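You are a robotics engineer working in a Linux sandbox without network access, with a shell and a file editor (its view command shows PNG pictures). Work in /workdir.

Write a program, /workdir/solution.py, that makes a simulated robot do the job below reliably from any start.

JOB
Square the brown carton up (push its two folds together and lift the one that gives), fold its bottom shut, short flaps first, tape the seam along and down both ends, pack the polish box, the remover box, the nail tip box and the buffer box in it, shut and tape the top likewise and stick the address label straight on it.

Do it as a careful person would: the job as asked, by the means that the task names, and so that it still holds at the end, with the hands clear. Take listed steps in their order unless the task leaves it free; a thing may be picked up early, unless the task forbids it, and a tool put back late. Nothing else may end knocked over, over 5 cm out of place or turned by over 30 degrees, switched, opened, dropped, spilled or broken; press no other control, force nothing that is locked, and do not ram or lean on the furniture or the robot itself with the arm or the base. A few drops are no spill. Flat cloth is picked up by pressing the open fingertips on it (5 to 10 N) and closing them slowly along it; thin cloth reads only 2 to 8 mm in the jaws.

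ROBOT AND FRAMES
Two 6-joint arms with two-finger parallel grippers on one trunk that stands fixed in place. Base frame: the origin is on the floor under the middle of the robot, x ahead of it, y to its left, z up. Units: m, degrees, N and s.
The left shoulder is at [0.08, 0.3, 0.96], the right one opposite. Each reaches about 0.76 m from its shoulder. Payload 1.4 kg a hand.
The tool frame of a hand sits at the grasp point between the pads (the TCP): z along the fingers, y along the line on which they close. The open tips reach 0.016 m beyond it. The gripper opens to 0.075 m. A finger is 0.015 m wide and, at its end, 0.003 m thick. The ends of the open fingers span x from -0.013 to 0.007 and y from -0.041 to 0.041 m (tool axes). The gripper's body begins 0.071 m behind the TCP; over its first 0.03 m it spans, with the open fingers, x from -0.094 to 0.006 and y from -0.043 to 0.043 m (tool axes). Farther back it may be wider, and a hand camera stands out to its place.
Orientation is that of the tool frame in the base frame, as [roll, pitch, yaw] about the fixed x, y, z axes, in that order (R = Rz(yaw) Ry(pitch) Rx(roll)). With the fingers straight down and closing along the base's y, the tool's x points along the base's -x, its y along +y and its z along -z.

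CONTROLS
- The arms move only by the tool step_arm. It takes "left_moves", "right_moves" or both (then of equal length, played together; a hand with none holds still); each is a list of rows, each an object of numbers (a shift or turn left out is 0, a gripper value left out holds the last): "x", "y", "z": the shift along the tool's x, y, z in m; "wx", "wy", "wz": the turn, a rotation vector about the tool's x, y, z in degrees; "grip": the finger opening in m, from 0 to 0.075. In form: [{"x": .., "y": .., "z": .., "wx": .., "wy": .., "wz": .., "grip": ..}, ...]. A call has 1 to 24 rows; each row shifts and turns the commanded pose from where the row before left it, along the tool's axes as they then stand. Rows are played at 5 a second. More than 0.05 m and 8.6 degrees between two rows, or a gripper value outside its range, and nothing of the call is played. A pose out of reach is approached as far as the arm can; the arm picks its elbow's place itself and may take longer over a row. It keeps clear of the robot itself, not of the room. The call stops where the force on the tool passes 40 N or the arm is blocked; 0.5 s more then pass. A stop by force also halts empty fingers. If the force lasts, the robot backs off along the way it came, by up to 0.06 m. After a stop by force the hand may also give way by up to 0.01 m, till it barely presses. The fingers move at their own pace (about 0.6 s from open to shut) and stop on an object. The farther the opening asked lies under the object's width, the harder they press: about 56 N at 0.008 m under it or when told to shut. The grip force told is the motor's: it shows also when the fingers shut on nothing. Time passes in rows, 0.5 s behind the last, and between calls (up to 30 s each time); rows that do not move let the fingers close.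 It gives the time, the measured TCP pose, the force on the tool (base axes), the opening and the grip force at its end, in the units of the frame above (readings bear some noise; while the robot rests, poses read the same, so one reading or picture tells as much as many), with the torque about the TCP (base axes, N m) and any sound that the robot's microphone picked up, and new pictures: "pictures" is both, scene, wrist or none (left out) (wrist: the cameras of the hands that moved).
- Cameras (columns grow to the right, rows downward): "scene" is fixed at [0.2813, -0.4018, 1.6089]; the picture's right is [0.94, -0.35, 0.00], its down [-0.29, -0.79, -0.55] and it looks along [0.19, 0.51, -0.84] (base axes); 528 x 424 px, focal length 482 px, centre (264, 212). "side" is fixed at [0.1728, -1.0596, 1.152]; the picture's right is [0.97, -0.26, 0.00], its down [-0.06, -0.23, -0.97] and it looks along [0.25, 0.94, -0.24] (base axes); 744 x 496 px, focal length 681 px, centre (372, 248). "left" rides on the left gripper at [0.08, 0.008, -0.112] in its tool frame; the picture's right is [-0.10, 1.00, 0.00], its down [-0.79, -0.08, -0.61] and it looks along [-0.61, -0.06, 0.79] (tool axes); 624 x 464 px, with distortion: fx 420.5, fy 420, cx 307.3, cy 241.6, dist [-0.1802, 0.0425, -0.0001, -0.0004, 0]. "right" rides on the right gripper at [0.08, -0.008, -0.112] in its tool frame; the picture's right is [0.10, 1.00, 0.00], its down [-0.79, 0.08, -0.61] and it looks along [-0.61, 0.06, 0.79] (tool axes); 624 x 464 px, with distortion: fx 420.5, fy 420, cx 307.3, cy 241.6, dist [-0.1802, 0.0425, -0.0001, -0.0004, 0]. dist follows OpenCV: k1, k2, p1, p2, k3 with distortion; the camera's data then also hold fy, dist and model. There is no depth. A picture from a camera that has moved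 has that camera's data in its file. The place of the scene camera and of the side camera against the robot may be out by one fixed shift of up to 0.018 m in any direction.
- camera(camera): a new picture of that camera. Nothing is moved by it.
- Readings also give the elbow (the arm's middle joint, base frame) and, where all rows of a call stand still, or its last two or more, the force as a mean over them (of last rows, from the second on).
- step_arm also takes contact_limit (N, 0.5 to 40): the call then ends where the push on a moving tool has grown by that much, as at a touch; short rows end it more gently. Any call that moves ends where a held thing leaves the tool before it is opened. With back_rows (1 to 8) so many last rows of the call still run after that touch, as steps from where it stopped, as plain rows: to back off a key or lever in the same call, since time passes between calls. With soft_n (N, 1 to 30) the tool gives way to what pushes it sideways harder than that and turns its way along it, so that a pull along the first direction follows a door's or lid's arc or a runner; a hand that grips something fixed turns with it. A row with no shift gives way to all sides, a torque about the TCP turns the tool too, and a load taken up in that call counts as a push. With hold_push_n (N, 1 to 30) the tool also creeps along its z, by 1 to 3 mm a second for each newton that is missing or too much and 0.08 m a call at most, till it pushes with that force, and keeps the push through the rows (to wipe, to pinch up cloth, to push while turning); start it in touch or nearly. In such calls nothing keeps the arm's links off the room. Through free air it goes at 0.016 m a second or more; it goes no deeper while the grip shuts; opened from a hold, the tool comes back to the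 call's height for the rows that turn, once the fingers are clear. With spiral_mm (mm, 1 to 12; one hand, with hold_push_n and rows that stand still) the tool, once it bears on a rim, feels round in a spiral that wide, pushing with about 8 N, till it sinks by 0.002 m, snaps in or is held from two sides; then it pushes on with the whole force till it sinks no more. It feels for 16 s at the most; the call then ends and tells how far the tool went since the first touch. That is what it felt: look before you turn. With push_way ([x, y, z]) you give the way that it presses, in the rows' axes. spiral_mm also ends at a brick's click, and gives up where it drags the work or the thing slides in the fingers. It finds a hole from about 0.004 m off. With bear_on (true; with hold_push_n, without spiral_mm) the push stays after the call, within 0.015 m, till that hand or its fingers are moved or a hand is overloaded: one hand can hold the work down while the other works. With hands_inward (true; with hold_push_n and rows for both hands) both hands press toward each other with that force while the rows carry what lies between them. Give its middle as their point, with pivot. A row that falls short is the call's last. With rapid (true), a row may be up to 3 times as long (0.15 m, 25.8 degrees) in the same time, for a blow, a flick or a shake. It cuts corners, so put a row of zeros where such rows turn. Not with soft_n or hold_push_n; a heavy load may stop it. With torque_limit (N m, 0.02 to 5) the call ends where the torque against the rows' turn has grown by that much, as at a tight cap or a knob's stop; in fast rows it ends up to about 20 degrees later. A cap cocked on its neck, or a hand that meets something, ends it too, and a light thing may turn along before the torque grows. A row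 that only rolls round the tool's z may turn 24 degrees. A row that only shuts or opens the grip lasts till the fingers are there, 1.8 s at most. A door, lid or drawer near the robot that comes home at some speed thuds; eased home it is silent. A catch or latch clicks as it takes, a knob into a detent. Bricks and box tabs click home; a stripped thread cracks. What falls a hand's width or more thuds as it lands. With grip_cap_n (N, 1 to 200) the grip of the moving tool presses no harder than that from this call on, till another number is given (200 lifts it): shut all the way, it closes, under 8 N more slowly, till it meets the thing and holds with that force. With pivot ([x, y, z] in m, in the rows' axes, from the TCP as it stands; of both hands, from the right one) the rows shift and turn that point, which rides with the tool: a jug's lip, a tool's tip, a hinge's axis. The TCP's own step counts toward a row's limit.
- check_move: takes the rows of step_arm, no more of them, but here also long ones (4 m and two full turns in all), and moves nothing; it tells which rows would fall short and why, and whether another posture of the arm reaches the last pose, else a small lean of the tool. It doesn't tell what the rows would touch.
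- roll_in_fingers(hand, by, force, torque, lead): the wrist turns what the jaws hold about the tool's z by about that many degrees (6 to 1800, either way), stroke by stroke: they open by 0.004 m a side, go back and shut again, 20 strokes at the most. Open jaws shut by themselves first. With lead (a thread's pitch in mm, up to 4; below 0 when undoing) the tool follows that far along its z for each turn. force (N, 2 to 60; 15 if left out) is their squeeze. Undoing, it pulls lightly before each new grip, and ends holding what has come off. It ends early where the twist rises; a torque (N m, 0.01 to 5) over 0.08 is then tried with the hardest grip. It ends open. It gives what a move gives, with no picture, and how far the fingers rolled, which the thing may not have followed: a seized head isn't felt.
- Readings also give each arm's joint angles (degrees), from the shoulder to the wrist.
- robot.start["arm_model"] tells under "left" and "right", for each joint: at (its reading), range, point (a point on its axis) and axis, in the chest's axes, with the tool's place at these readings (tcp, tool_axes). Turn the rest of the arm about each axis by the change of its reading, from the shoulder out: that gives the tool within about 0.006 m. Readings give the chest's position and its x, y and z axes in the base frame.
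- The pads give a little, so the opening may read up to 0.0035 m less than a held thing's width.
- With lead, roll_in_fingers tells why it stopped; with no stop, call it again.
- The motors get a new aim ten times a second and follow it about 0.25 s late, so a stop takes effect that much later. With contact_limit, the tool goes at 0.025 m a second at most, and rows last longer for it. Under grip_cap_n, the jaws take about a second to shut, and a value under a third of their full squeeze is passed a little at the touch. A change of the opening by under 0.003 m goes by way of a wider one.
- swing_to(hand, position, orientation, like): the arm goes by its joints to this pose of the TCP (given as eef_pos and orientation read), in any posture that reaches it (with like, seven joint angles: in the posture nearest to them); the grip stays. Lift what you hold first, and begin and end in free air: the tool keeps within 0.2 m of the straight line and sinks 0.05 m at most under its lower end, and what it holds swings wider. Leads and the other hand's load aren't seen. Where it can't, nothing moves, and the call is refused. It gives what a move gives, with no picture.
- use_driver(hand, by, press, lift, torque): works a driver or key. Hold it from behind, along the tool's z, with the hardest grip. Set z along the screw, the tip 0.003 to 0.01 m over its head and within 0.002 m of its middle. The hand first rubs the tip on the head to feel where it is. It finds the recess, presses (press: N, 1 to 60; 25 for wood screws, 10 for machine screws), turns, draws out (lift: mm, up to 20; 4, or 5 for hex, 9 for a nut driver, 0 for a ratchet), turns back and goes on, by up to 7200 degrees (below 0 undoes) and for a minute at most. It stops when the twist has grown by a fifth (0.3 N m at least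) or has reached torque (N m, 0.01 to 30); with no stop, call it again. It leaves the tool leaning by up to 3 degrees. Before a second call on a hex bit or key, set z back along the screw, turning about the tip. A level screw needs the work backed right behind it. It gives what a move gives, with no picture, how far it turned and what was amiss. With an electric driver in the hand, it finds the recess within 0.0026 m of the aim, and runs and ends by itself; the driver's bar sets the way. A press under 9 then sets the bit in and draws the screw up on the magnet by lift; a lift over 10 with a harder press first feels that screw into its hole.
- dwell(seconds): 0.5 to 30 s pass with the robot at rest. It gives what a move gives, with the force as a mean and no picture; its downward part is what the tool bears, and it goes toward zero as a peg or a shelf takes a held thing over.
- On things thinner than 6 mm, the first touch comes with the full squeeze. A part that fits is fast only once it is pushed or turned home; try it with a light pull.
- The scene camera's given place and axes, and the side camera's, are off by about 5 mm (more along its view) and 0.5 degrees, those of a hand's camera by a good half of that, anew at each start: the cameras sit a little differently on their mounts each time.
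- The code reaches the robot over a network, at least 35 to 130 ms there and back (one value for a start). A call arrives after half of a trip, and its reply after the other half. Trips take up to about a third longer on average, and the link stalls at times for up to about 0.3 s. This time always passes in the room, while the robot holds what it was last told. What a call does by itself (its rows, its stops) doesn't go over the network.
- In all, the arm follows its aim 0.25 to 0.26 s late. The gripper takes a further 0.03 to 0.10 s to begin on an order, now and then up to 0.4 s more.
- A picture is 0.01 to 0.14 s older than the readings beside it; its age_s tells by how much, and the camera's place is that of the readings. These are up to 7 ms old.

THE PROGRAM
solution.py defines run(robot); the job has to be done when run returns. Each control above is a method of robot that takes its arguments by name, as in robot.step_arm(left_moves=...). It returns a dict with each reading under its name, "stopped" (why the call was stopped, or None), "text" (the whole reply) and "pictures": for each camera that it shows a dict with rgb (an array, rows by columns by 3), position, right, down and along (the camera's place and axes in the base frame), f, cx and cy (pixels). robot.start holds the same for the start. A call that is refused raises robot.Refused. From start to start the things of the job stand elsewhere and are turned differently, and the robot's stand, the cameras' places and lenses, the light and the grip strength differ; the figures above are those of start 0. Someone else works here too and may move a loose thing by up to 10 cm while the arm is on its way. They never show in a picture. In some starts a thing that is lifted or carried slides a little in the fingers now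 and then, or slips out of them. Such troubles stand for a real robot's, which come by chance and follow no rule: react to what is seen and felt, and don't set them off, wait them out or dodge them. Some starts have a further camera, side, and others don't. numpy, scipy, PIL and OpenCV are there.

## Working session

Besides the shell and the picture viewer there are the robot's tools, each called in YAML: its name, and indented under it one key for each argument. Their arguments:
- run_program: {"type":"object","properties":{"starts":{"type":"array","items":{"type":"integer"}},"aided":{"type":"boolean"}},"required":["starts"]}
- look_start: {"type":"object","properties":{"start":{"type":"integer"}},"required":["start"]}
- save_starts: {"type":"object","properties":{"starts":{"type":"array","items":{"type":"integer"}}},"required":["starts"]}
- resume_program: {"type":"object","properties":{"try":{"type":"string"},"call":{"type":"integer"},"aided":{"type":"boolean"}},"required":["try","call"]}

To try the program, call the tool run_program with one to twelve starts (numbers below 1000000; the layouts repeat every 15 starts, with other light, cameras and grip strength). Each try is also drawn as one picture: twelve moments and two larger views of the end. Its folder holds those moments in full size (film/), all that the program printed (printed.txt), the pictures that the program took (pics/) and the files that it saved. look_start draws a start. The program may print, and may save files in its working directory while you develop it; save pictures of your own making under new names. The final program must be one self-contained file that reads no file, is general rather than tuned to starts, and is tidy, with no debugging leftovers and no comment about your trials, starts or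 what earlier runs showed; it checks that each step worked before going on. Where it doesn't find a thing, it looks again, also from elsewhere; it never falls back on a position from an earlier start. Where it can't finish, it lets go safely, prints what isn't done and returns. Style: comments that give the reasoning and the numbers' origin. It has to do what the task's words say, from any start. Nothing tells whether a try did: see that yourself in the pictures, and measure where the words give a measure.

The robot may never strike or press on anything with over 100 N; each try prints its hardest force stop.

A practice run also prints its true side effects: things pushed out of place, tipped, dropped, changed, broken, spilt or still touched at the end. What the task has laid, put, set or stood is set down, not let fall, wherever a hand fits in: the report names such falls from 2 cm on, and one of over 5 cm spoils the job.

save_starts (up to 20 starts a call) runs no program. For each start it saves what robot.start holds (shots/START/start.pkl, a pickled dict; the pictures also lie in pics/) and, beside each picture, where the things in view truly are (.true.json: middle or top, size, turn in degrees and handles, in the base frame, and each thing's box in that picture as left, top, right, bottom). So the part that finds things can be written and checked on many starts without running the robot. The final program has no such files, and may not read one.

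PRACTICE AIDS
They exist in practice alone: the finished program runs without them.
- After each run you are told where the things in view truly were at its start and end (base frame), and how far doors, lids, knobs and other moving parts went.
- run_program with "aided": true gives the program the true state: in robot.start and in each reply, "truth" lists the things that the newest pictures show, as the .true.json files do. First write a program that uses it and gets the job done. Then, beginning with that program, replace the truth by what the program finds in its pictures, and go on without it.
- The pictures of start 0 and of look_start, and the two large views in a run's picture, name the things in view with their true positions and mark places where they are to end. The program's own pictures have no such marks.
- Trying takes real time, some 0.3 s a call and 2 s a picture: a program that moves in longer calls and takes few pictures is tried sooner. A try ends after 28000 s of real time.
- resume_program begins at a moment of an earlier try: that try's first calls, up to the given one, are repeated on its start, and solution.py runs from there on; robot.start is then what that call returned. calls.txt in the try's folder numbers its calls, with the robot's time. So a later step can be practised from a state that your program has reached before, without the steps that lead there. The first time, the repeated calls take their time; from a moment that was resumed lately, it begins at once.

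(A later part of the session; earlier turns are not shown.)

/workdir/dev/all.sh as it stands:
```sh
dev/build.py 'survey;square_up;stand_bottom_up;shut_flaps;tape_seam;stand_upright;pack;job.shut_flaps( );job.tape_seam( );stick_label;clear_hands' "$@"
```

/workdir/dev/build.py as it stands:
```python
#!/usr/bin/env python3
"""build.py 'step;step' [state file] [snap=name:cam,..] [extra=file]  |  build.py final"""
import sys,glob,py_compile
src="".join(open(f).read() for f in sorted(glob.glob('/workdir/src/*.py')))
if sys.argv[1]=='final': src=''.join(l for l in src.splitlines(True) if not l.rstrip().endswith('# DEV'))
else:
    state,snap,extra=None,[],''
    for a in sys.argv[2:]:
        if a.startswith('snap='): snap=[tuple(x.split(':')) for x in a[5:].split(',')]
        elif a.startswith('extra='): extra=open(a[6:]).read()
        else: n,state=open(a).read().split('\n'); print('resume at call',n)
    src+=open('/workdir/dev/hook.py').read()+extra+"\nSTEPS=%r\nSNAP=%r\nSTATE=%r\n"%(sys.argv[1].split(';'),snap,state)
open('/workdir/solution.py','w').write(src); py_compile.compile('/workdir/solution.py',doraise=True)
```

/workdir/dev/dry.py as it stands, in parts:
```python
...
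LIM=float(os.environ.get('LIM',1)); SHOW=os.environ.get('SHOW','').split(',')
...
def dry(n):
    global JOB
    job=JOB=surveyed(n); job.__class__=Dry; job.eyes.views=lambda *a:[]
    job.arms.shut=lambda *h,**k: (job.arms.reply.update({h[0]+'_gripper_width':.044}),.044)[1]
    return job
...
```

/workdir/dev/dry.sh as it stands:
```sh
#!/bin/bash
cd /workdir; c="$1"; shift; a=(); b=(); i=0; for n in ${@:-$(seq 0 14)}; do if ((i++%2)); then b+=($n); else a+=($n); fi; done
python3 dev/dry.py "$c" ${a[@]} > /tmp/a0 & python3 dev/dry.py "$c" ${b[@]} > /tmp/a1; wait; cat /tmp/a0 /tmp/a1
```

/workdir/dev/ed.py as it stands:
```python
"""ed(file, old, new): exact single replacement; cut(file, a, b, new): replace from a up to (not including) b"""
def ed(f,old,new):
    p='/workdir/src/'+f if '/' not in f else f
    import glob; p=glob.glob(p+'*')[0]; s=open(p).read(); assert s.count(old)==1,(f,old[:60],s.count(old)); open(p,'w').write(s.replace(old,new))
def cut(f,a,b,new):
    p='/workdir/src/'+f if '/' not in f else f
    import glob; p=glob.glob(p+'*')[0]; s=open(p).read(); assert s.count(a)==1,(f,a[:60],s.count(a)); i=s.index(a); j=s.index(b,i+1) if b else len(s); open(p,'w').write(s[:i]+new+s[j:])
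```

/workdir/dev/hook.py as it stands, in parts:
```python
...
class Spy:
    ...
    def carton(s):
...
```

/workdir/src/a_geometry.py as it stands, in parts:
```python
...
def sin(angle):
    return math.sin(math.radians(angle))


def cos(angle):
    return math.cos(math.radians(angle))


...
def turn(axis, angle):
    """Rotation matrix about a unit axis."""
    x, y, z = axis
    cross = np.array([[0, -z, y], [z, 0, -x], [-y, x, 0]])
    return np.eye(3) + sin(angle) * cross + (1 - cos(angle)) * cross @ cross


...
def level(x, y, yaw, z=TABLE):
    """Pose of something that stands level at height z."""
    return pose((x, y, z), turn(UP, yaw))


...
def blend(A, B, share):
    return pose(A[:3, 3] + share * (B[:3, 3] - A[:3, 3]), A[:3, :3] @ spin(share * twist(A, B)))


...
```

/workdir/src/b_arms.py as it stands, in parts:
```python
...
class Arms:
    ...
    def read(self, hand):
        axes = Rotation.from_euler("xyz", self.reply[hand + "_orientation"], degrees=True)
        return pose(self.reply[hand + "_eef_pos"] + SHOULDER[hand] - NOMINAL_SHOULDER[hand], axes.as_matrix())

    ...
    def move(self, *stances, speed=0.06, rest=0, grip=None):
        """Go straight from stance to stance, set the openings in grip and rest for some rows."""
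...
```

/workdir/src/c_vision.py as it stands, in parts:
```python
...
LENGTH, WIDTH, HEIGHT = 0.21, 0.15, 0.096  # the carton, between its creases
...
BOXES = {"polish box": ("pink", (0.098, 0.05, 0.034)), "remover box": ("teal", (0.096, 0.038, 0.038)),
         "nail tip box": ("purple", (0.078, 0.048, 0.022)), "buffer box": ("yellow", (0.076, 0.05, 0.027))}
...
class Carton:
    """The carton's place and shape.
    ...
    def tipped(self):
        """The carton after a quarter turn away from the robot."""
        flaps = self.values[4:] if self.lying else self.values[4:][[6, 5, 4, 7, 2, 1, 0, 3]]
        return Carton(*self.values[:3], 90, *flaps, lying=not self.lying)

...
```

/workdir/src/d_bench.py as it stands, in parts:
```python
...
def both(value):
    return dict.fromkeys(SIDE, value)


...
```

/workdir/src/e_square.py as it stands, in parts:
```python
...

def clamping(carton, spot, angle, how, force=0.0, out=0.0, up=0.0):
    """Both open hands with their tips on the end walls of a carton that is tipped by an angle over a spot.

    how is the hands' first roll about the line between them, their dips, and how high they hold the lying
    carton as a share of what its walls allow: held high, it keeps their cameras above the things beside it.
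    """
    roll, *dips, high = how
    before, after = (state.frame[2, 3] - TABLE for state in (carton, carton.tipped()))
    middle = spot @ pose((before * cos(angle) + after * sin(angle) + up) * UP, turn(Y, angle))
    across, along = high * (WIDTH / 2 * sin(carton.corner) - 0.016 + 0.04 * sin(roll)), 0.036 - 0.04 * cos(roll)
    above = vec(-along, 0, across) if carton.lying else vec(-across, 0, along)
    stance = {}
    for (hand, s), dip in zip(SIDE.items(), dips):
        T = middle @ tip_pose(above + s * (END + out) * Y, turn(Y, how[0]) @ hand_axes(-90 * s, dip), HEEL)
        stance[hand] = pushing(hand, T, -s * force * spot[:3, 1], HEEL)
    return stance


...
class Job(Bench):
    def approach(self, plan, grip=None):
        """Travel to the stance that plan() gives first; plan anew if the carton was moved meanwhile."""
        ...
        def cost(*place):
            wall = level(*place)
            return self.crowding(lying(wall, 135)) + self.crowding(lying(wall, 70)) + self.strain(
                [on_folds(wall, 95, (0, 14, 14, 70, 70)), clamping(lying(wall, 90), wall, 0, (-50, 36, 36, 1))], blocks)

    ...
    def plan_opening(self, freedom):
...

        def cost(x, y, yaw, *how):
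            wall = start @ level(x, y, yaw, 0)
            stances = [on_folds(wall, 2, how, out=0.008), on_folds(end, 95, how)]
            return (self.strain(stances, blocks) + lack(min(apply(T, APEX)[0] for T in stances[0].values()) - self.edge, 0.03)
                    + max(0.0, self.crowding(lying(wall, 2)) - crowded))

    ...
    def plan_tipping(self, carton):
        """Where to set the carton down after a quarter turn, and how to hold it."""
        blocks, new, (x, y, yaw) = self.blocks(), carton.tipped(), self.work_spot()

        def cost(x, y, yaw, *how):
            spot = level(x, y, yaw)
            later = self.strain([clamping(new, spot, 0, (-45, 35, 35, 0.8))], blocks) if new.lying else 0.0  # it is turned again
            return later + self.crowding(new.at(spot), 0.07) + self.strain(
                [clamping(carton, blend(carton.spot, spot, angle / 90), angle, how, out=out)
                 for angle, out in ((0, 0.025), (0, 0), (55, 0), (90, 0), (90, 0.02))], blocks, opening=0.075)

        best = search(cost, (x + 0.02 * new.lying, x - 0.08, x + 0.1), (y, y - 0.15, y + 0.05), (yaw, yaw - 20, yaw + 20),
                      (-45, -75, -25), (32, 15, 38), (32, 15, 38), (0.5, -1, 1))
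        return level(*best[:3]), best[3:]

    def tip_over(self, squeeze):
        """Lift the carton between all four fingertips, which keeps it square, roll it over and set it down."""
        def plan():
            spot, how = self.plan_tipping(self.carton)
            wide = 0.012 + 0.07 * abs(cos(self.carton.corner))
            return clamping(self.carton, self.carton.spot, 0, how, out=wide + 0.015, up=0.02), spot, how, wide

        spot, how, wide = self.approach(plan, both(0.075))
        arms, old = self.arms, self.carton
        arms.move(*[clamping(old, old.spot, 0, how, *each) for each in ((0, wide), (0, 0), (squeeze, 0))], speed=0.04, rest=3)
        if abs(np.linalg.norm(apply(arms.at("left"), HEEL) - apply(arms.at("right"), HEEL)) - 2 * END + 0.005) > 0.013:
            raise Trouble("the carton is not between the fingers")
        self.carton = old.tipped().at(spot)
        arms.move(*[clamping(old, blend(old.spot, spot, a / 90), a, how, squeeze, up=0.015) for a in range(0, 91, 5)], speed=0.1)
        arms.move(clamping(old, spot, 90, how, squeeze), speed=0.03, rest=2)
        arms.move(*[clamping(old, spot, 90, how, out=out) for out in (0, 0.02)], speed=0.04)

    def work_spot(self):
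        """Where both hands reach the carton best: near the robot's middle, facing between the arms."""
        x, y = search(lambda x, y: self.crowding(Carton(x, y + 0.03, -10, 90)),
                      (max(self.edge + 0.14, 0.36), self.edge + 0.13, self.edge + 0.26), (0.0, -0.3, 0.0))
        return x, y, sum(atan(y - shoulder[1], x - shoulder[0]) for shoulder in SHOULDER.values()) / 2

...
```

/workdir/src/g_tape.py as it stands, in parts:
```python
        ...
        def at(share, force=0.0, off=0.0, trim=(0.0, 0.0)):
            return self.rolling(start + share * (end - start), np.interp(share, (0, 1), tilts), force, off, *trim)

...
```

```bash
cd /workdir && sed -i 's/(x + 0.02 \* new.lying, x - 0.08, x + 0.1), (y, y - 0.15, y + 0.05), (yaw, yaw - 20, yaw + 20)/(x + 0.02 * new.lying, x - 0.12, x + 0.08), (y, y - 0.15, y + 0.05), (yaw, yaw - 20, yaw + 20)/' src/e_square.py && python3 - <<'EOF'
__name__='x'
exec(open('dev/dry.py').read())
job=dry(1); f=job.things['feeder'][0]; print(f.min(0),f.max(0),job.work_spot())
for b in BOXES: print(b,job.things[b][0].min(0),job.things[b][0].max(0))
job.carton=Carton(.47,-.1,-10,90,90,90,90,90,0,0,0,0)
from scipy.optimize import differential_evolution as de
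old=search
def search(cost,*r):
    p=old(cost,*r)
    if len(r)==7:
        print('NM',np.round(p,3),cost(*p)); d=de(lambda x:cost(*x),[x[1:] for x in r],maxiter=25,popsize=8,seed=0,polish=False); print('DE',np.round(d.x,3),d.fun,d.nfev); p=d.x
    return p
for i in range(2):
    spot,how=job.plan_tipping(job.carton); job.carton=job.carton.tipped().at(spot)
EOF
```

```text
[0.408 0.03  0.746] [0.532 0.152 0.821] (np.float64(0.48488135768672963), np.float64(-0.13416970949519466), -12.149440709276512)
polish box [0.503 0.292 0.746] [0.604 0.348 0.78 ]
remover box [0.503 0.214 0.746] [0.6   0.257 0.784]
nail tip box [0.393 0.3   0.746] [0.473 0.352 0.768]
buffer box [0.39  0.215 0.746] [0.468 0.269 0.773]
NM [  0.469  -0.096  -5.356 -72.512  30.253  27.813   0.584] 0.39475206987730244
DE [  0.429  -0.101  -9.314 -73.158  36.559  22.232   0.85 ] 0.6451715208153904 1456
NM [  0.472  -0.112  -5.091 -65.675  30.073  24.477   0.717] 10.803004751238412
DE [  0.46   -0.106  -4.62  -66.297  30.257  22.481   0.898] 10.79852068473893 1456
```

```bash
cd /workdir && python3 - <<'EOF'
exec(open('dev/ed.py').read())
ed('e_','''        """Where to set the carton down after a quarter turn, and how to hold it."""''','''        """Where to set the carton down, at what angle, and how to hold it.

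        Where the hands can't go so low, it is set on its bottom's edge a little short of the quarter turn.
        """''')
ed('e_','def cost(x, y, yaw, *how):\n            spot = level','def cost(x, y, yaw, last, *how):\n            spot = level')
ed('e_','''blend(carton.spot, spot, angle / 90), angle, how, out=out)
                 for angle, out in ((0, 0.025), (0, 0), (55, 0), (90, 0), (90, 0.02))]''','''blend(carton.spot, spot, angle / last), angle, how, out=out)
                 for angle, out in ((0, 0.025), (0, 0), (50, 0), (last, 0), (last, 0.02))]''')
ed('e_','''                      (-45, -75, -25), (32''','''                      (90, 75 if min(new.lower) > 60 and not new.lying else 90, 90), (-45, -75, -25), (32''')
ed('e_','''        return level(*best[:3]), best[3:]

    def tip_over''','''        return level(*best[:3]), best[3], best[4:]

    def tip_over''')
ed('e_','spot, how = self.plan_tipping','spot, last, how = self.plan_tipping')
ed('e_','up=0.02), spot, how, wide','up=0.02), spot, last, how, wide')
ed('e_','        spot, how, wide = self','        spot, last, how, wide = self')
cut('e_','        arms.move(*[clamping(old, blend(','    def work_spot','''        arms.move(*[clamping(old, blend(old.spot, spot, share), share * last, how, squeeze, up=0.015)
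                    for share in np.linspace(0, 1, 19)], speed=0.1)
        arms.move(clamping(old, spot, last, how, squeeze), speed=0.03, rest=2)
        arms.move(*[clamping(old, spot, last, how, out=out) for out in (0, 0.02)], speed=0.04)

''')
EOF
LIM=1 dev/dry.sh "job.carton=Carton(.47,-.1,-10,90,90,90,90,90,0,0,0,0); job.tip_over(9); job.tip_over(9)" 1 2 | cut -c1-200; dev/all.sh
```

```text
layout 1 edge 0.35
  plan_tipping [0.415 -0.119 -8.55 75 -45.6 28.8 32.6 1] 12.3 l arm14-feeder -12; l arm14-feeder 2; l arm14-feeder 8; l fing-feeder -10; l fing-feeder -2; l fing-feeder -8; l q2=41; l q2=42; l q3=78; 
layout 2 edge 0.34
```

```bash
cd /workdir && python3 - <<'EOF'
exec(open('dev/ed.py').read())
ed('e_','''    across, along = high * (WIDTH / 2 * sin(carton.corner) - 0.016 + 0.04 * sin(roll)), 0.036 - 0.04 * cos(roll)
''','''    half = spread_for(carton) / 2
    across, along = high * (WIDTH / 2 * sin(carton.corner) - 0.018 + half * sin(roll)), 0.036 - half * cos(roll)
''')
ed('e_','''def clamping(''','''def spread_for(carton):
    """The fingers' opening to clamp it with: wide to keep it square, until its shut bottom does that."""
    return 0.075 if carton.values[4:].max() < 60 else 0.03


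def clamping(''')
ed('e_','(last, 0.02))], blocks, opening=0.075)','(last, 0.02))], blocks, None, spread_for(carton))')
ed('e_','wide = self.approach(plan, both(0.075))','wide = self.approach(plan, both(spread_for(self.carton)))')
EOF
LIM=.1 dev/dry.sh "job.carton=Carton(.47,-.1,-10,90,90,90,90,90,0,0,0,0); job.tip_over(9); job.tip_over(9)" 1 2 | cut -c1-200
```

```text
layout 1 edge 0.35
  plan_tipping [0.446 -0.094 -5.95 90 -71 27.6 28.2 0.726] 0.2 r q2=163; r q3=-79; r q3=80
layout 2 edge 0.34
```

```bash
cd /workdir && python3 - <<'EOF'
exec(open('dev/ed.py').read())
ed('e_','''        """Where to set the carton down, at what angle, and how to hold it.

        Where the hands can't go so low, it is set on its bottom's edge a little short of the quarter turn.
        """''','''        """Where to set the carton down after a quarter turn, and how to hold it."""''')
ed('e_','def cost(x, y, yaw, last, *how):','def cost(x, y, yaw, *how):')
ed('e_','angle / last','angle / 90'); ed('e_','(last, 0), (last, 0.02)','(90, 0), (90, 0.02)')
ed('e_','(90, 75 if min(new.lower) > 60 and not new.lying else 90, 90), ','')
ed('e_','best[3], best[4:]\n\n    def tip_over','best[3:]\n\n    def tip_over')
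ed('e_','spot, last, how = self.plan_tipping','spot, how = self.plan_tipping')
ed('e_','up=0.02), spot, last, how, wide','up=0.02), spot, how, wide')
ed('e_','        spot, last, how, wide = self','        spot, how, wide = self')
cut('e_','        arms.move(*[clamping(old, blend(','    def work_spot','''        arms.move(*[clamping(old, blend(old.spot, spot, a / 90), a, how, squeeze, up=0.015) for a in range(0, 91, 5)], speed=0.1)
        arms.move(clamping(old, spot, 90, how, squeeze), speed=0.03, rest=2)
        arms.move(*[clamping(old, spot, 90, how, out=out) for out in (0, 0.02)], speed=0.04)

''')
EOF
dev/all.sh
```

```text
(no output)
```

run_program:
  starts: [0,1,2,3,7,8,9,12]
  aided: true

```text
start 0: the program ran to its end; ended at 1407 s after 693 calls; force stops 1, the hardest at 40 N; side effects: none; picture: runs/072_start0/film.png
truly, at the start (base frame, m): brown carton middle [0.474, 0.01, 0.742], turned -90.0 degrees; polish box middle [0.404, 0.431, 0.763], turned -95.0 degrees; brown carton inside top [0.432, 0.01, 0.818], turned -90.0 degrees; remover box middle [0.486, 0.424, 0.765], turned -95.0 degrees; nail tip box middle [0.394, 0.309, 0.757], turned -95.0 degrees; buffer box middle [0.476, 0.302, 0.759], turned -95.0 degrees; address label middle [0.59, 0.341, 0.821], turned -95.0 degrees; brown carton front bottom flap middle [0.388, 0.01, 0.742], turned to 0.0 degrees (shut 90.0, open 0.0); brown carton left bottom flap middle [0.392, 0.04, 0.748], turned to 0.0 degrees (shut 90.0, open 0.0); brown carton back bottom flap middle [0.388, -0.14, 0.751], turned to 0.0 degrees (shut 90.0, open 0.0); brown carton right bottom flap middle [0.392, -0.17, 0.744], turned to -0.0 degrees (shut 90.0, open 0.0); brown carton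 left wall middle [0.474, 0.04, 0.748], turned to 2.0 degrees (shut 90.0, open 0.0); brown carton back wall middle [0.475, -0.14, 0.751], turned to 178.0 degrees (shut 90.0, open 0.0); brown carton right wall middle [0.475, -0.17, 0.744], turned to 2.0 degrees (shut 90.0, open 0.0); green work board middle [0.524, 0.366, 0.743], turned -95.0 degrees; brown carton left top flap middle [0.557, 0.04, 0.748], turned to 0.0 degrees (shut 90.0, open 0.0)
truly, at the end (base frame, m): brown carton middle [0.443, -0.126, 0.79], turned -116.0 degrees; address label middle [0.59, 0.341, 0.821], turned -95.0 degrees; brown carton right top flap middle [0.343, -0.155, 0.834], turned to 89.8 degrees (shut 90.0, open 0.0); brown carton left top flap middle [0.404, -0.032, 0.834], turned to 89.8 degrees (shut 90.0, open 0.0); brown carton left wall middle [0.42, 0.003, 0.79], turned to 89.5 degrees (shut 90.0, open 0.0); brown carton right wall middle [0.326, -0.189, 0.79], turned to 89.5 degrees (shut 90.0, open 0.0); brown carton back top flap middle [0.338, -0.077, 0.838], turned to 90.1 degrees (shut 90.0, open 0.0); brown carton front top flap middle [0.408, -0.11, 0.838], turned to 89.8 degrees (shut 90.0, open 0.0); brown carton back wall middle [0.304, -0.06, 0.79], turned to 90.5 degrees (shut 90.0, open 0.0); brown carton back bottom flap middle [0.338, -0.077, 0.742], turned to 90.0 degrees (shut 90.0, open 0.0); brown carton front bottom flap middle [0.408, -0.11, 0.742], turned to 90.0 degrees (shut 90.0, open 0.0); red tape gun middle [0.466, -0.352, 0.775], turned 0.0 degrees; brown work board middle [0.501, -0.36, 0.743], turned -90.0 degrees; green work board middle [0.524, 0.366, 0.743], turned -95.0 degrees; label feeder middle [0.628, 0.338, 0.783], turned -95.0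 degrees
truly, parts that move: brown carton front bottom flap turns from 90 (shut) to 0 (open) degrees: 0 at the start, -0.9 to 90.3 on the way, 90 at the end; brown carton left bottom flap turns from 90 (shut) to 0 (open) degrees: 0 at the start, -2.5 to 100.2 on the way, 89.7 at the end; brown carton back bottom flap turns from 90 (shut) to 0 (open) degrees: 0 at the start, -0.9 to 90.1 on the way, 90 at the end; brown carton right bottom flap turns from 90 (shut) to 0 (open) degrees: -0 at the start, -3.3 to 99.9 on the way, 89.7 at the end; brown carton left wall turns from 90 (shut) to 0 (open) degrees: 2 at the start, 2 to 135 on the way, 89.5 at the end; brown carton back wall turns from 90 (shut) to 0 (open) degrees: 178 at the start, 45 to 178 on the way, 90.5 at the end; brown carton right wall turns from 90 (shut) to 0 (open) degrees: 2 at the start, 2 to 135 on the way, 89.5 at the end; brown carton left top flap turns from 90 (shut) to 0 (open) degrees: 0 at the start, -1.8 to 94.4 on the way, 89.8 at the end
FAILED job.tape_seam( ) Trouble('the tape has gaps')
C[ 0.373 -0.093  0.79 ] y-26 p-90 r0 w90 bB90 fB90 bT90 fT90 lT90 rT90

start 1: the program ran to its end; ended at 332 s after 168 calls; force stops 3, the hardest at 55 N; side effects: none; picture: runs/072_start1/film.png
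truly, at the start (base frame, m): brown carton middle [0.499, -0.104, 0.742], turned -88.0 degrees; polish box middle [0.562, 0.319, 0.763], turned 178.0 degrees; brown carton inside top [0.457, -0.106, 0.818], turned -88.0 degrees; remover box middle [0.559, 0.236, 0.765], turned 178.0 degrees; nail tip box middle [0.439, 0.323, 0.757], turned 178.0 degrees; buffer box middle [0.436, 0.24, 0.759], turned 178.0 degrees; address label middle [0.481, 0.129, 0.821], turned 178.0 degrees; brown carton left bottom flap middle [0.416, -0.077, 0.748], turned to 0.0 degrees (shut 90.0, open 0.0); brown carton front bottom flap middle [0.413, -0.107, 0.742], turned to 0.0 degrees (shut 90.0, open 0.0); label feeder middle [0.48, 0.091, 0.783], turned 178.0 degrees; brown carton back bottom flap middle [0.418, -0.257, 0.751], turned to 0.0 degrees (shut 90.0, open 0.0); brown carton left wall middle [0.498, -0.074, 0.748], turned to 2.0 degrees (shut 90.0, open 0.0); green work board middle [0.503, 0.196, 0.743], turned 178.0 degrees; brown carton right bottom flap middle [0.423, -0.287, 0.744], turned to -0.0 degrees (shut 90.0, open 0.0); brown carton back wall middle [0.504, -0.254, 0.751], turned to 178.0 degrees (shut 90.0, open 0.0); brown carton right wall middle [0.506, -0.284, 0.744], turned to 2.0 degrees (shut 90.0, open 0.0)
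truly, at the end (base frame, m): brown carton middle [0.409, -0.021, 0.742], turned -96.0 degrees; polish box middle [0.588, 0.36, 0.763], turned 173.0 degrees; brown carton inside top [0.368, -0.017, 0.818], turned -96.0 degrees; remover box middle [0.578, 0.278, 0.765], turned 173.0 degrees; nail tip box middle [0.465, 0.374, 0.757], turned 174.0 degrees; buffer box middle [0.456, 0.292, 0.759], turned 174.0 degrees; address label middle [0.492, 0.177, 0.821], turned 174.0 degrees; brown carton left bottom flap middle [0.331, 0.019, 0.758], turned to 0.0 degrees (shut 90.0, open 0.0); brown carton back bottom flap middle [0.307, -0.159, 0.77], turned to 0.0 degrees (shut 90.0, open 0.0); brown carton right bottom flap middle [0.307, -0.19, 0.754], turned to -0.0 degrees (shut 90.0, open 0.0); brown carton back wall middle [0.393, -0.168, 0.77], turned to 170.5 degrees (shut 90.0, open 0.0); brown carton left wall middle [0.413, 0.01, 0.758], turned to 9.5 degrees (shut 90.0, open 0.0); brown carton right wall middle [0.389, -0.2, 0.754], turned to 9.5 degrees (shut 90.0, open 0.0); brown carton front bottom flap middle [0.324, -0.012, 0.742], turned to 0.1 degrees (shut 90.0, open 0.0); label feeder middle [0.488, 0.139, 0.783], turned 174.0 degrees; brown carton back top flap middle [0.479, -0.178, 0.77], turned to 0.0 degrees (shut 90.0, open 0.0)
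truly, parts that move: brown carton left bottom flap turns from 90 (shut) to 0 (open) degrees: 0 at the start, 0 to 0 on the way, 0 at the end; brown carton front bottom flap turns from 90 (shut) to 0 (open) degrees: 0 at the start, 0 to 0.1 on the way, 0.1 at the end; brown carton back bottom flap turns from 90 (shut) to 0 (open) degrees: 0 at the start, 0 to 0 on the way, 0 at the end; brown carton left wall turns from 90 (shut) to 0 (open) degrees: 2 at the start, 2 to 37.8 on the way, 9.5 at the end; brown carton right bottom flap turns from 90 (shut) to 0 (open) degrees: -0 at the start, -0 to -0 on the way, -0 at the end; brown carton back wall turns from 90 (shut) to 0 (open) degrees: 178 at the start, 142.2 to 178 on the way, 170.5 at the end; brown carton right wall turns from 90 (shut) to 0 (open) degrees: 2 at the start, 2 to 37.8 on the way, 9.5 at the end; brown carton back top flap turns from 90 (shut) to 0 (open) degrees: 0 at the start, 0 to 0 on the way, 0 at the end
FAILED square_up Trouble('the carton does not stay open')
C[ 0.401 -0.095  0.756] y-6 p-1 r0 w10 bB0 fB0 lB0 rB-0 bT0

start 2: the program ran to its end; ended at 1027 s after 478 calls; force stops 0; side effects: none; picture: runs/072_start2/film.png
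truly, at the start (base frame, m): brown carton middle [0.525, -0.09, 0.742], turned -90.0 degrees; polish box middle [0.627, 0.389, 0.763], turned -178.0 degrees; brown carton inside top [0.482, -0.09, 0.818], turned -90.0 degrees; remover box middle [0.63, 0.306, 0.765], turned -178.0 degrees; nail tip box middle [0.504, 0.384, 0.757], turned -178.0 degrees; buffer box middle [0.507, 0.301, 0.759], turned -178.0 degrees; address label middle [0.56, 0.193, 0.821], turned -178.0 degrees; label feeder middle [0.561, 0.156, 0.783], turned -178.0 degrees; brown carton left bottom flap middle [0.442, -0.06, 0.748], turned to 0.0 degrees (shut 90.0, open 0.0); brown carton front bottom flap middle [0.438, -0.09, 0.742], turned to 0.0 degrees (shut 90.0, open 0.0); green work board middle [0.577, 0.262, 0.743], turned -178.0 degrees; brown carton back bottom flap middle [0.438, -0.24, 0.751], turned to 0.0 degrees (shut 90.0, open 0.0); brown carton left wall middle [0.525, -0.06, 0.748], turned to 2.0 degrees (shut 90.0, open 0.0); brown carton right bottom flap middle [0.442, -0.27, 0.744], turned to -0.0 degrees (shut 90.0, open 0.0); brown carton back wall middle [0.525, -0.24, 0.751], turned to 178.0 degrees (shut 90.0, open 0.0); brown carton left top flap middle [0.607, -0.06, 0.748], turned to 0.0 degrees (shut 90.0, open 0.0)
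truly, at the end (base frame, m): brown carton middle [0.519, -0.037, 0.79], turned -97.0 degrees; address label middle [0.56, 0.193, 0.821], turned -178.0 degrees; label feeder middle [0.561, 0.156, 0.783], turned -178.0 degrees; green work board middle [0.577, 0.262, 0.743], turned -178.0 degrees; brown carton left top flap middle [0.451, 0.038, 0.834], turned to 89.8 degrees (shut 90.0, open 0.0); brown carton left wall middle [0.454, 0.076, 0.79], turned to 88.3 degrees (shut 90.0, open 0.0); brown carton front top flap middle [0.481, -0.032, 0.838], turned to 90.1 degrees (shut 90.0, open 0.0); brown carton back top flap middle [0.403, -0.027, 0.838], turned to 90.1 degrees (shut 90.0, open 0.0); brown carton right top flap middle [0.433, -0.098, 0.834], turned to 89.8 degrees (shut 90.0, open 0.0); brown carton right wall middle [0.43, -0.136, 0.79], turned to 88.3 degrees (shut 90.0, open 0.0); brown carton back wall middle [0.366, -0.023, 0.79], turned to 91.7 degrees (shut 90.0, open 0.0); red tape gun middle [0.526, -0.447, 0.775], turned 0.0 degrees; brown work board middle [0.551, -0.46, 0.743], turned -90.0 degrees
truly, parts that move: brown carton left bottom flap turns from 90 (shut) to 0 (open) degrees: 0 at the start, -5 to 99.8 on the way, 89.7 at the end; brown carton front bottom flap turns from 90 (shut) to 0 (open) degrees: 0 at the start, -1.5 to 90.3 on the way, 90 at the end; brown carton back bottom flap turns from 90 (shut) to 0 (open) degrees: 0 at the start, -1.5 to 90 on the way, 90 at the end; brown carton left wall turns from 90 (shut) to 0 (open) degrees: 2 at the start, 2 to 135.1 on the way, 88.3 at the end; brown carton right bottom flap turns from 90 (shut) to 0 (open) degrees: -0 at the start, -4.3 to 97.7 on the way, 89.7 at the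 end; brown carton back wall turns from 90 (shut) to 0 (open) degrees: 178 at the start, 45 to 178 on the way, 91.7 at the end; brown carton left top flap turns from 90 (shut) to 0 (open) degrees: 0 at the start, -2.3 to 93.8 on the way, 89.8 at the end; brown carton right wall turns from 90 (shut) to 0 (open) degrees: 2 at the start, 2 to 135.1 on the way, 88.3 at the end
FAILED stick_label Trouble('stopped in row 5 (left hand): the arm was blocked; the commanded pose is now the measured o
C[ 0.442 -0.03   0.79 ] y-7 p-90 r-0 w88 bT90 fT90 lT90 rT90

start 3: the program ran to its end; ended at 853 s after 410 calls; force stops 1, the hardest at 41 N; side effects: none; picture: runs/072_start3/film.png
truly, at the start (base frame, m): brown carton middle [0.328, -0.053, 0.742], turned -78.0 degrees; polish box middle [0.563, 0.154, 0.763], turned 85.0 degrees; brown carton inside top [0.287, -0.062, 0.818], turned -78.0 degrees; remover box middle [0.48, 0.161, 0.765], turned 85.0 degrees; nail tip box middle [0.573, 0.276, 0.757], turned 85.0 degrees; buffer box middle [0.491, 0.283, 0.759], turned 85.0 degrees; address label middle [0.377, 0.245, 0.821], turned 85.0 degrees; label feeder middle [0.339, 0.248, 0.783], turned 85.0 degrees; brown carton left wall middle [0.322, -0.024, 0.748], turned to 2.0 degrees (shut 90.0, open 0.0); brown carton back wall middle [0.36, -0.2, 0.751], turned to 178.0 degrees (shut 90.0, open 0.0); brown carton front bottom flap middle [0.244, -0.071, 0.742], turned to 0.0 degrees (shut 90.0, open 0.0); brown carton left bottom flap middle [0.241, -0.041, 0.748], turned to 0.0 degrees (shut 90.0, open 0.0); brown carton back bottom flap middle [0.275, -0.218, 0.751], turned to 0.0 degrees (shut 90.0, open 0.0); green work board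 middle [0.443, 0.219, 0.743], turned 85.0 degrees; brown carton front top flap middle [0.413, -0.035, 0.742], turned to 0.0 degrees (shut 90.0, open 0.0); brown carton left top flap middle [0.402, -0.006, 0.748], turned to 0.0 degrees (shut 90.0, open 0.0)
truly, at the end (base frame, m): brown carton middle [0.427, -0.197, 0.791], turned -92.0 degrees; polish box middle [0.333, -0.159, 0.765], turned 178.0 degrees; brown carton inside top [0.351, -0.195, 0.748], turned -92.0 degrees; remover box middle [0.48, 0.161, 0.765], turned 85.0 degrees; nail tip box middle [0.573, 0.276, 0.757], turned 85.0 degrees; buffer box middle [0.491, 0.283, 0.759], turned 85.0 degrees; address label middle [0.377, 0.245, 0.821], turned 85.0 degrees; brown carton back top flap middle [0.273, -0.199, 0.876], turned to 0.9 degrees (shut 90.0, open 0.0); brown carton right top flap middle [0.347, -0.305, 0.873], turned to -0.2 degrees (shut 90.0, open 0.0); brown carton front top flap middle [0.426, -0.197, 0.878], turned to 0.6 degrees (shut 90.0, open 0.0); brown carton back wall middle [0.273, -0.199, 0.79], turned to 92.5 degrees (shut 90.0, open 0.0); brown carton left top flap middle [0.352, -0.091, 0.873], turned to -0.9 degrees (shut 90.0, open 0.0); brown carton right wall middle [0.347, -0.305, 0.791], turned to 87.5 degrees (shut 90.0, open 0.0); label feeder middle [0.339, 0.248, 0.783], turned 85.0 degrees; brown carton back bottom flap middle [0.312, -0.2, 0.742], turned to 89.5 degrees (shut 90.0, open 0.0); brown carton right bottom flap middle [0.347, -0.267, 0.746], turned to 89.8 degrees (shut 90.0, open 0.0)
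truly, parts that move: brown carton left wall turns from 90 (shut) to 0 (open) degrees: 2 at the start, 2 to 135 on the way, 87.5 at the end; brown carton back wall turns from 90 (shut) to 0 (open) degrees: 178 at the start, 45 to 178 on the way, 92.5 at the end; brown carton front bottom flap turns from 90 (shut) to 0 (open) degrees: 0 at the start, -2.7 to 90.3 on the way, 90.1 at the end; brown carton left bottom flap turns from 90 (shut) to 0 (open) degrees: 0 at the start, -2.6 to 97.5 on the way, 89.7 at the end; brown carton back bottom flap turns from 90 (shut) to 0 (open) degrees: 0 at the start, -5 to 89.9 on the way, 89.5 at the end; brown carton front top flap turns from 90 (shut) to 0 (open) degrees: 0 at the start, 0 to 1.1 on the way, 0.6 at the end; brown carton left top flap turns from 90 (shut) to 0 (open) degrees: 0 at the start, -1.7 to 0 on the way, -0.9 at the end; brown carton right bottom flap turns from 90 (shut) to 0 (open) degrees: -0 at the start, -7.2 to 95.8 on the way, 89.8 at the end
FAILED pack Trouble('the remover box is not in the carton')
C[ 0.35  -0.198  0.791] y-2 p-91 r-0 w88 bB90 rB90 bT1 fT1 lT-1 rT-0

start 7: the program ran to its end; ended at 173 s after 95 calls; force stops 3, the hardest at 40 N; side effects: none; picture: runs/072_start7/film.png
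truly, at the start (base frame, m): brown carton middle [0.502, -0.121, 0.742], turned -67.0 degrees; polish box middle [0.523, 0.099, 0.763], turned 9.0 degrees; brown carton inside top [0.464, -0.137, 0.818], turned -67.0 degrees; remover box middle [0.51, 0.181, 0.765], turned 9.0 degrees; nail tip box middle [0.645, 0.119, 0.757], turned 9.0 degrees; buffer box middle [0.632, 0.201, 0.759], turned 9.0 degrees; address label middle [0.567, 0.302, 0.821], turned 9.0 degrees; brown carton left bottom flap middle [0.415, -0.125, 0.748], turned to 0.0 degrees (shut 90.0, open 0.0); brown carton front bottom flap middle [0.423, -0.154, 0.742], turned to 0.0 degrees (shut 90.0, open 0.0); brown carton left wall middle [0.491, -0.093, 0.748], turned to 2.0 degrees (shut 90.0, open 0.0); brown carton back bottom flap middle [0.481, -0.292, 0.751], turned to 0.0 degrees (shut 90.0, open 0.0); brown carton right bottom flap middle [0.496, -0.319, 0.744], turned to -0.0 degrees (shut 90.0, open 0.0); brown carton left top flap middle [0.567, -0.061, 0.748], turned to 0.0 degrees (shut 90.0, open 0.0); brown carton back wall middle [0.561, -0.259, 0.751], turned to 178.0 degrees (shut 90.0, open 0.0); green work board middle [0.558, 0.232, 0.743], turned 9.0 degrees; brown carton front top flap middle [0.582, -0.087, 0.742], turned to 0.0 degrees (shut 90.0, open 0.0)
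truly, at the end (base frame, m): brown carton middle [0.526, -0.135, 0.742], turned -71.0 degrees; polish box middle [0.523, 0.099, 0.763], turned 9.0 degrees; brown carton inside top [0.486, -0.149, 0.818], turned -71.0 degrees; remover box middle [0.51, 0.181, 0.765], turned 9.0 degrees; nail tip box middle [0.645, 0.119, 0.757], turned 9.0 degrees; buffer box middle [0.632, 0.201, 0.759], turned 9.0 degrees; address label middle [0.567, 0.302, 0.821], turned 9.0 degrees; red tape gun middle [0.525, -0.491, 0.775], turned -7.0 degrees; brown carton right bottom flap middle [0.508, -0.332, 0.744], turned to -0.0 degrees (shut 90.0, open 0.0); brown carton right wall middle [0.586, -0.305, 0.744], turned to 2.0 degrees (shut 90.0, open 0.0); brown carton back wall middle [0.576, -0.277, 0.751], turned to 178.0 degrees (shut 90.0, open 0.0); brown work board middle [0.541, -0.499, 0.743], turned -97.0 degrees; brown carton back bottom flap middle [0.494, -0.305, 0.751], turned to 0.2 degrees (shut 90.0, open 0.0); brown carton left wall middle [0.516, -0.107, 0.748], turned to 2.0 degrees (shut 90.0, open 0.0); brown carton right top flap middle [0.664, -0.278, 0.744], turned to 0.2 degrees (shut 90.0, open 0.0); brown carton left bottom flap middle [0.438, -0.134, 0.748], turned to 0.1 degrees (shut 90.0, open 0.0)
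truly, parts that move: brown carton left bottom flap turns from 90 (shut) to 0 (open) degrees: 0 at the start, 0 to 0.1 on the way, 0.1 at the end; brown carton front bottom flap turns from 90 (shut) to 0 (open) degrees: 0 at the start, 0 to 0 on the way, 0 at the end; brown carton left wall turns from 90 (shut) to 0 (open) degrees: 2 at the start, 2 to 2 on the way, 2 at the end; brown carton back bottom flap turns from 90 (shut) to 0 (open) degrees: 0 at the start, 0 to 0.4 on the way, 0.2 at the end; brown carton right bottom flap turns from 90 (shut) to 0 (open) degrees: -0 at the start, -0 to 0.1 on the way, -0 at the end; brown carton left top flap turns from 90 (shut) to 0 (open) degrees: 0 at the start, 0 to 0.1 on the way, 0 at the end; brown carton back wall turns from 90 (shut) to 0 (open) degrees: 178 at the start, 178 to 178 on the way, 178 at the end; brown carton front top flap turns from 90 (shut) to 0 (open) degrees: 0 at the start, 0 to 0 on the way, 0 at the end
FAILED square_up Trouble('stopped in row 5 (right hand): the force on the tool passed its limit at 40 N (the readings
C[ 0.551 -0.206  0.746] y19 p1 r0 w2 bB0 lB0 rB-0 rT0

start 8: the program ran to its end; ended at 1157 s after 551 calls; force stops 0; side effects: none; picture: runs/072_start8/film.png
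truly, at the start (base frame, m): brown carton middle [0.408, -0.027, 0.742], turned -79.0 degrees; polish box middle [0.51, 0.195, 0.763], turned 72.0 degrees; brown carton inside top [0.367, -0.035, 0.818], turned -79.0 degrees; remover box middle [0.431, 0.22, 0.765], turned 72.0 degrees; nail tip box middle [0.548, 0.312, 0.757], turned 72.0 degrees; buffer box middle [0.469, 0.337, 0.759], turned 72.0 degrees; address label middle [0.35, 0.326, 0.821], turned 72.0 degrees; label feeder middle [0.313, 0.337, 0.783], turned 72.0 degrees; green work board middle [0.408, 0.286, 0.743], turned 72.0 degrees; brown carton left bottom flap middle [0.321, -0.014, 0.748], turned to 0.0 degrees (shut 90.0, open 0.0); brown carton front bottom flap middle [0.323, -0.044, 0.742], turned to 0.0 degrees (shut 90.0, open 0.0); brown carton left wall middle [0.402, 0.002, 0.748], turned to 2.0 degrees (shut 90.0, open 0.0); brown carton back bottom flap middle [0.352, -0.191, 0.751], turned to 0.0 degrees (shut 90.0, open 0.0); brown carton left top flap middle [0.483, 0.018, 0.748], turned to 0.0 degrees (shut 90.0, open 0.0); brown carton right bottom flap middle [0.362, -0.22, 0.744], turned to -0.0 degrees (shut 90.0, open 0.0); brown carton back wall middle [0.437, -0.174, 0.751], turned to 178.0 degrees (shut 90.0, open 0.0)
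truly, at the end (base frame, m): brown carton middle [0.446, -0.009, 0.79], turned -104.0 degrees; address label middle [0.328, 0.013, 0.84], turned -25.0 degrees; brown carton right top flap middle [0.353, -0.06, 0.834], turned to 89.7 degrees (shut 90.0, open 0.0); brown carton left top flap middle [0.388, 0.073, 0.834], turned to 89.7 degrees (shut 90.0, open 0.0); brown carton back top flap middle [0.332, 0.013, 0.838], turned to 89.9 degrees (shut 90.0, open 0.0); brown carton right wall middle [0.345, -0.097, 0.79], turned to 87.6 degrees (shut 90.0, open 0.0); brown carton left wall middle [0.395, 0.11, 0.79], turned to 87.6 degrees (shut 90.0, open 0.0); brown carton front top flap middle [0.409, 0.0, 0.839], turned to 88.5 degrees (shut 90.0, open 0.0); brown carton back wall middle [0.295, 0.022, 0.79], turned to 92.4 degrees (shut 90.0, open 0.0); label feeder middle [0.313, 0.337, 0.783], turned 72.0 degrees; green work board middle [0.408, 0.286, 0.743], turned 72.0 degrees; red tape gun middle [0.359, -0.42, 0.775], turned 8.0 degrees; brown work board middle [0.392, -0.43, 0.743], turned -82.0 degrees
truly, parts that move: brown carton left bottom flap turns from 90 (shut) to 0 (open) degrees: 0 at the start, -5 to 97 on the way, 89.7 at the end; brown carton front bottom flap turns from 90 (shut) to 0 (open) degrees: 0 at the start, -0.5 to 90.3 on the way, 90 at the end; brown carton left wall turns from 90 (shut) to 0 (open) degrees: 2 at the start, 2 to 135 on the way, 87.6 at the end; brown carton back bottom flap turns from 90 (shut) to 0 (open) degrees: 0 at the start, -0.8 to 90 on the way, 89.5 at the end; brown carton left top flap turns from 90 (shut) to 0 (open) degrees: 0 at the start, -0.1 to 93.3 on the way, 89.7 at the end; brown carton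 right bottom flap turns from 90 (shut) to 0 (open) degrees: -0 at the start, -7.2 to 99.8 on the way, 89.7 at the end; brown carton back wall turns from 90 (shut) to 0 (open) degrees: 178 at the start, 45 to 178 on the way, 92.4 at the end; brown carton right wall turns from 90 (shut) to 0 (open) degrees: 2 at the start, 2 to 135.1 on the way, 87.6 at the end
FAILED stick_label Trouble('the label is not seen straight on the carton')
C[0.37  0.007 0.79 ] y-14 p-90 r-0 w88 bT90 fT88 lT90 rT90

start 9: the program ran to its end; ended at 1162 s after 555 calls; force stops 0; side effects: none; picture: runs/072_start9/film.png
truly, at the start (base frame, m): brown carton middle [0.441, -0.099, 0.742], turned -98.0 degrees; polish box middle [0.509, 0.089, 0.763], turned 28.0 degrees; brown carton inside top [0.399, -0.092, 0.818], turned -98.0 degrees; remover box middle [0.469, 0.162, 0.765], turned 28.0 degrees; nail tip box middle [0.617, 0.147, 0.757], turned 28.0 degrees; buffer box middle [0.578, 0.22, 0.759], turned 28.0 degrees; address label middle [0.483, 0.295, 0.821], turned 28.0 degrees; brown carton front bottom flap middle [0.355, -0.086, 0.742], turned to 0.0 degrees (shut 90.0, open 0.0); brown carton left bottom flap middle [0.364, -0.057, 0.748], turned to 0.0 degrees (shut 90.0, open 0.0); brown carton back bottom flap middle [0.333, -0.234, 0.751], turned to 0.0 degrees (shut 90.0, open 0.0); brown carton right bottom flap middle [0.333, -0.264, 0.744], turned to -0.0 degrees (shut 90.0, open 0.0); brown carton left wall middle [0.445, -0.069, 0.748], turned to 2.0 degrees (shut 90.0, open 0.0); brown carton back wall middle [0.419, -0.247, 0.751], turned to 178.0 degrees (shut 90.0, open 0.0); brown carton right wall middle [0.414, -0.277, 0.744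], turned to 2.0 degrees (shut 90.0, open 0.0); brown carton left top flap middle [0.527, -0.081, 0.748], turned to 0.0 degrees (shut 90.0, open 0.0); brown carton front top flap middle [0.526, -0.111, 0.742], turned to 0.0 degrees (shut 90.0, open 0.0)
truly, at the end (base frame, m): brown carton middle [0.482, -0.094, 0.79], turned -103.0 degrees; address label middle [0.367, -0.085, 0.84], turned -14.0 degrees; label feeder middle [0.465, 0.328, 0.783], turned 28.0 degrees; brown carton right top flap middle [0.389, -0.146, 0.834], turned to 89.8 degrees (shut 90.0, open 0.0); brown carton right wall middle [0.382, -0.184, 0.79], turned to 87.5 degrees (shut 90.0, open 0.0); red tape gun middle [0.473, -0.438, 0.775], turned 2.0 degrees; brown carton back top flap middle [0.368, -0.074, 0.838], turned to 90.1 degrees (shut 90.0, open 0.0); brown carton front top flap middle [0.445, -0.085, 0.839], turned to 89.0 degrees (shut 90.0, open 0.0); brown work board middle [0.503, -0.449, 0.743], turned -87.0 degrees; green work board middle [0.498, 0.225, 0.743], turned 28.0 degrees; brown carton back wall middle [0.331, -0.065, 0.79], turned to 92.5 degrees (shut 90.0, open 0.0)
truly, parts that move: brown carton front bottom flap turns from 90 (shut) to 0 (open) degrees: 0 at the start, -3.1 to 90.3 on the way, 90 at the end; brown carton left bottom flap turns from 90 (shut) to 0 (open) degrees: 0 at the start, -3.5 to 101.8 on the way, 89.7 at the end; brown carton back bottom flap turns from 90 (shut) to 0 (open) degrees: 0 at the start, -1.9 to 90.2 on the way, 90 at the end; brown carton right bottom flap turns from 90 (shut) to 0 (open) degrees: -0 at the start, -10 to 101.2 on the way, 89.7 at the end; brown carton left wall turns from 90 (shut) to 0 (open) degrees: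 2 at the start, 2 to 135 on the way, 87.5 at the end; brown carton back wall turns from 90 (shut) to 0 (open) degrees: 178 at the start, 45 to 178 on the way, 92.5 at the end; brown carton right wall turns from 90 (shut) to 0 (open) degrees: 2 at the start, 2 to 135 on the way, 87.5 at the end; brown carton left top flap turns from 90 (shut) to 0 (open) degrees: 0 at the start, -1.3 to 94.9 on the way, 89.8 at the end
C[ 0.407 -0.08   0.79 ] y-13 p-90 r-0 w88 rB90 bT90 fT89 rT90

start 12: the program ran to its end; ended at 931 s after 442 calls; force stops 0; side effects: none; picture: runs/072_start12/film.png
truly, at the start (base frame, m): brown carton middle [0.471, -0.102, 0.742], turned -112.0 degrees; polish box middle [0.333, 0.25, 0.763], turned -94.0 degrees; brown carton inside top [0.432, -0.087, 0.818], turned -112.0 degrees; remover box middle [0.416, 0.244, 0.765], turned -94.0 degrees; nail tip box middle [0.324, 0.128, 0.757], turned -94.0 degrees; buffer box middle [0.407, 0.122, 0.759], turned -94.0 degrees; address label middle [0.52, 0.162, 0.821], turned -94.0 degrees; brown carton back bottom flap middle [0.335, -0.21, 0.751], turned to 0.0 degrees (shut 90.0, open 0.0); brown carton front bottom flap middle [0.391, -0.07, 0.742], turned to 0.0 degrees (shut 90.0, open 0.0); green work board middle [0.454, 0.186, 0.743], turned -94.0 degrees; brown carton right bottom flap middle [0.328, -0.239, 0.744], turned to -0.0 degrees (shut 90.0, open 0.0); brown carton left bottom flap middle [0.405, -0.044, 0.748], turned to 0.0 degrees (shut 90.0, open 0.0); brown carton back wall middle [0.416, -0.242, 0.751], turned to 178.0 degrees (shut 90.0, open 0.0); label feeder middle [0.558, 0.159, 0.783], turned -94.0 degrees; brown carton right wall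 middle [0.404, -0.27, 0.744], turned to 2.0 degrees (shut 90.0, open 0.0); brown carton left wall middle [0.482, -0.074, 0.748], turned to 2.0 degrees (shut 90.0, open 0.0)
truly, at the end (base frame, m): brown carton middle [0.428, -0.223, 0.792], turned -90.0 degrees; polish box middle [0.332, -0.184, 0.765], turned 179.0 degrees; brown carton inside top [0.351, -0.223, 0.749], turned -90.0 degrees; remover box middle [0.369, 0.005, 0.759], turned 168.0 degrees; nail tip box middle [0.324, 0.128, 0.757], turned -94.0 degrees; buffer box middle [0.407, 0.122, 0.759], turned -94.0 degrees; address label middle [0.52, 0.162, 0.821], turned -94.0 degrees; brown carton back top flap middle [0.274, -0.223, 0.876], turned to 0.9 degrees (shut 90.0, open 0.0); brown carton right top flap middle [0.35, -0.331, 0.873], turned to -0.8 degrees (shut 90.0, open 0.0); brown carton back wall middle [0.274, -0.223, 0.79], turned to 90.3 degrees (shut 90.0, open 0.0); brown carton front top flap middle [0.426, -0.223, 0.878], turned to 0.6 degrees (shut 90.0, open 0.0); brown carton left top flap middle [0.35, -0.116, 0.873], turned to -0.2 degrees (shut 90.0, open 0.0); brown carton right wall middle [0.35, -0.33, 0.791], turned to 89.7 degrees (shut 90.0, open 0.0); brown carton back bottom flap middle [0.313, -0.223, 0.742], turned to 89.3 degrees (shut 90.0, open 0.0); brown carton right bottom flap middle [0.351, -0.292, 0.746], turned to 89.7 degrees (shut 90.0, open 0.0); brown carton left wall middle [0.351, -0.116, 0.791], turned to 89.7 degrees (shut 90.0, open 0.0)
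truly, parts that move: brown carton back bottom flap turns from 90 (shut) to 0 (open) degrees: 0 at the start, -2.1 to 89.9 on the way, 89.3 at the end; brown carton front bottom flap turns from 90 (shut) to 0 (open) degrees: 0 at the start, -1.5 to 90.3 on the way, 90 at the end; brown carton right bottom flap turns from 90 (shut) to 0 (open) degrees: -0 at the start, -8.6 to 97.3 on the way, 89.7 at the end; brown carton left bottom flap turns from 90 (shut) to 0 (open) degrees: 0 at the start, -4.5 to 95.4 on the way, 89.7 at the end; brown carton back wall turns from 90 (shut) to 0 (open) degrees: 178 at the start, 45 to 178 on the way, 90.3 at the end; brown carton right wall turns from 90 (shut) to 0 (open) degrees: 2 at the start, 2 to 135 on the way, 89.7 at the end; brown carton left wall turns from 90 (shut) to 0 (open) degrees: 2 at the start, 2 to 135 on the way, 89.7 at the end; brown carton right top flap turns from 90 (shut) to 0 (open) degrees: -0 at the start, -1.2 to 2.4 on the way, -0.8 at the end
FAILED pack Trouble('the remover box is not in the carton')
C[ 0.351 -0.223  0.791] y-0 p-91 r-0 w90 bB89 rB90 bT1 fT1 lT-0 rT-1
```

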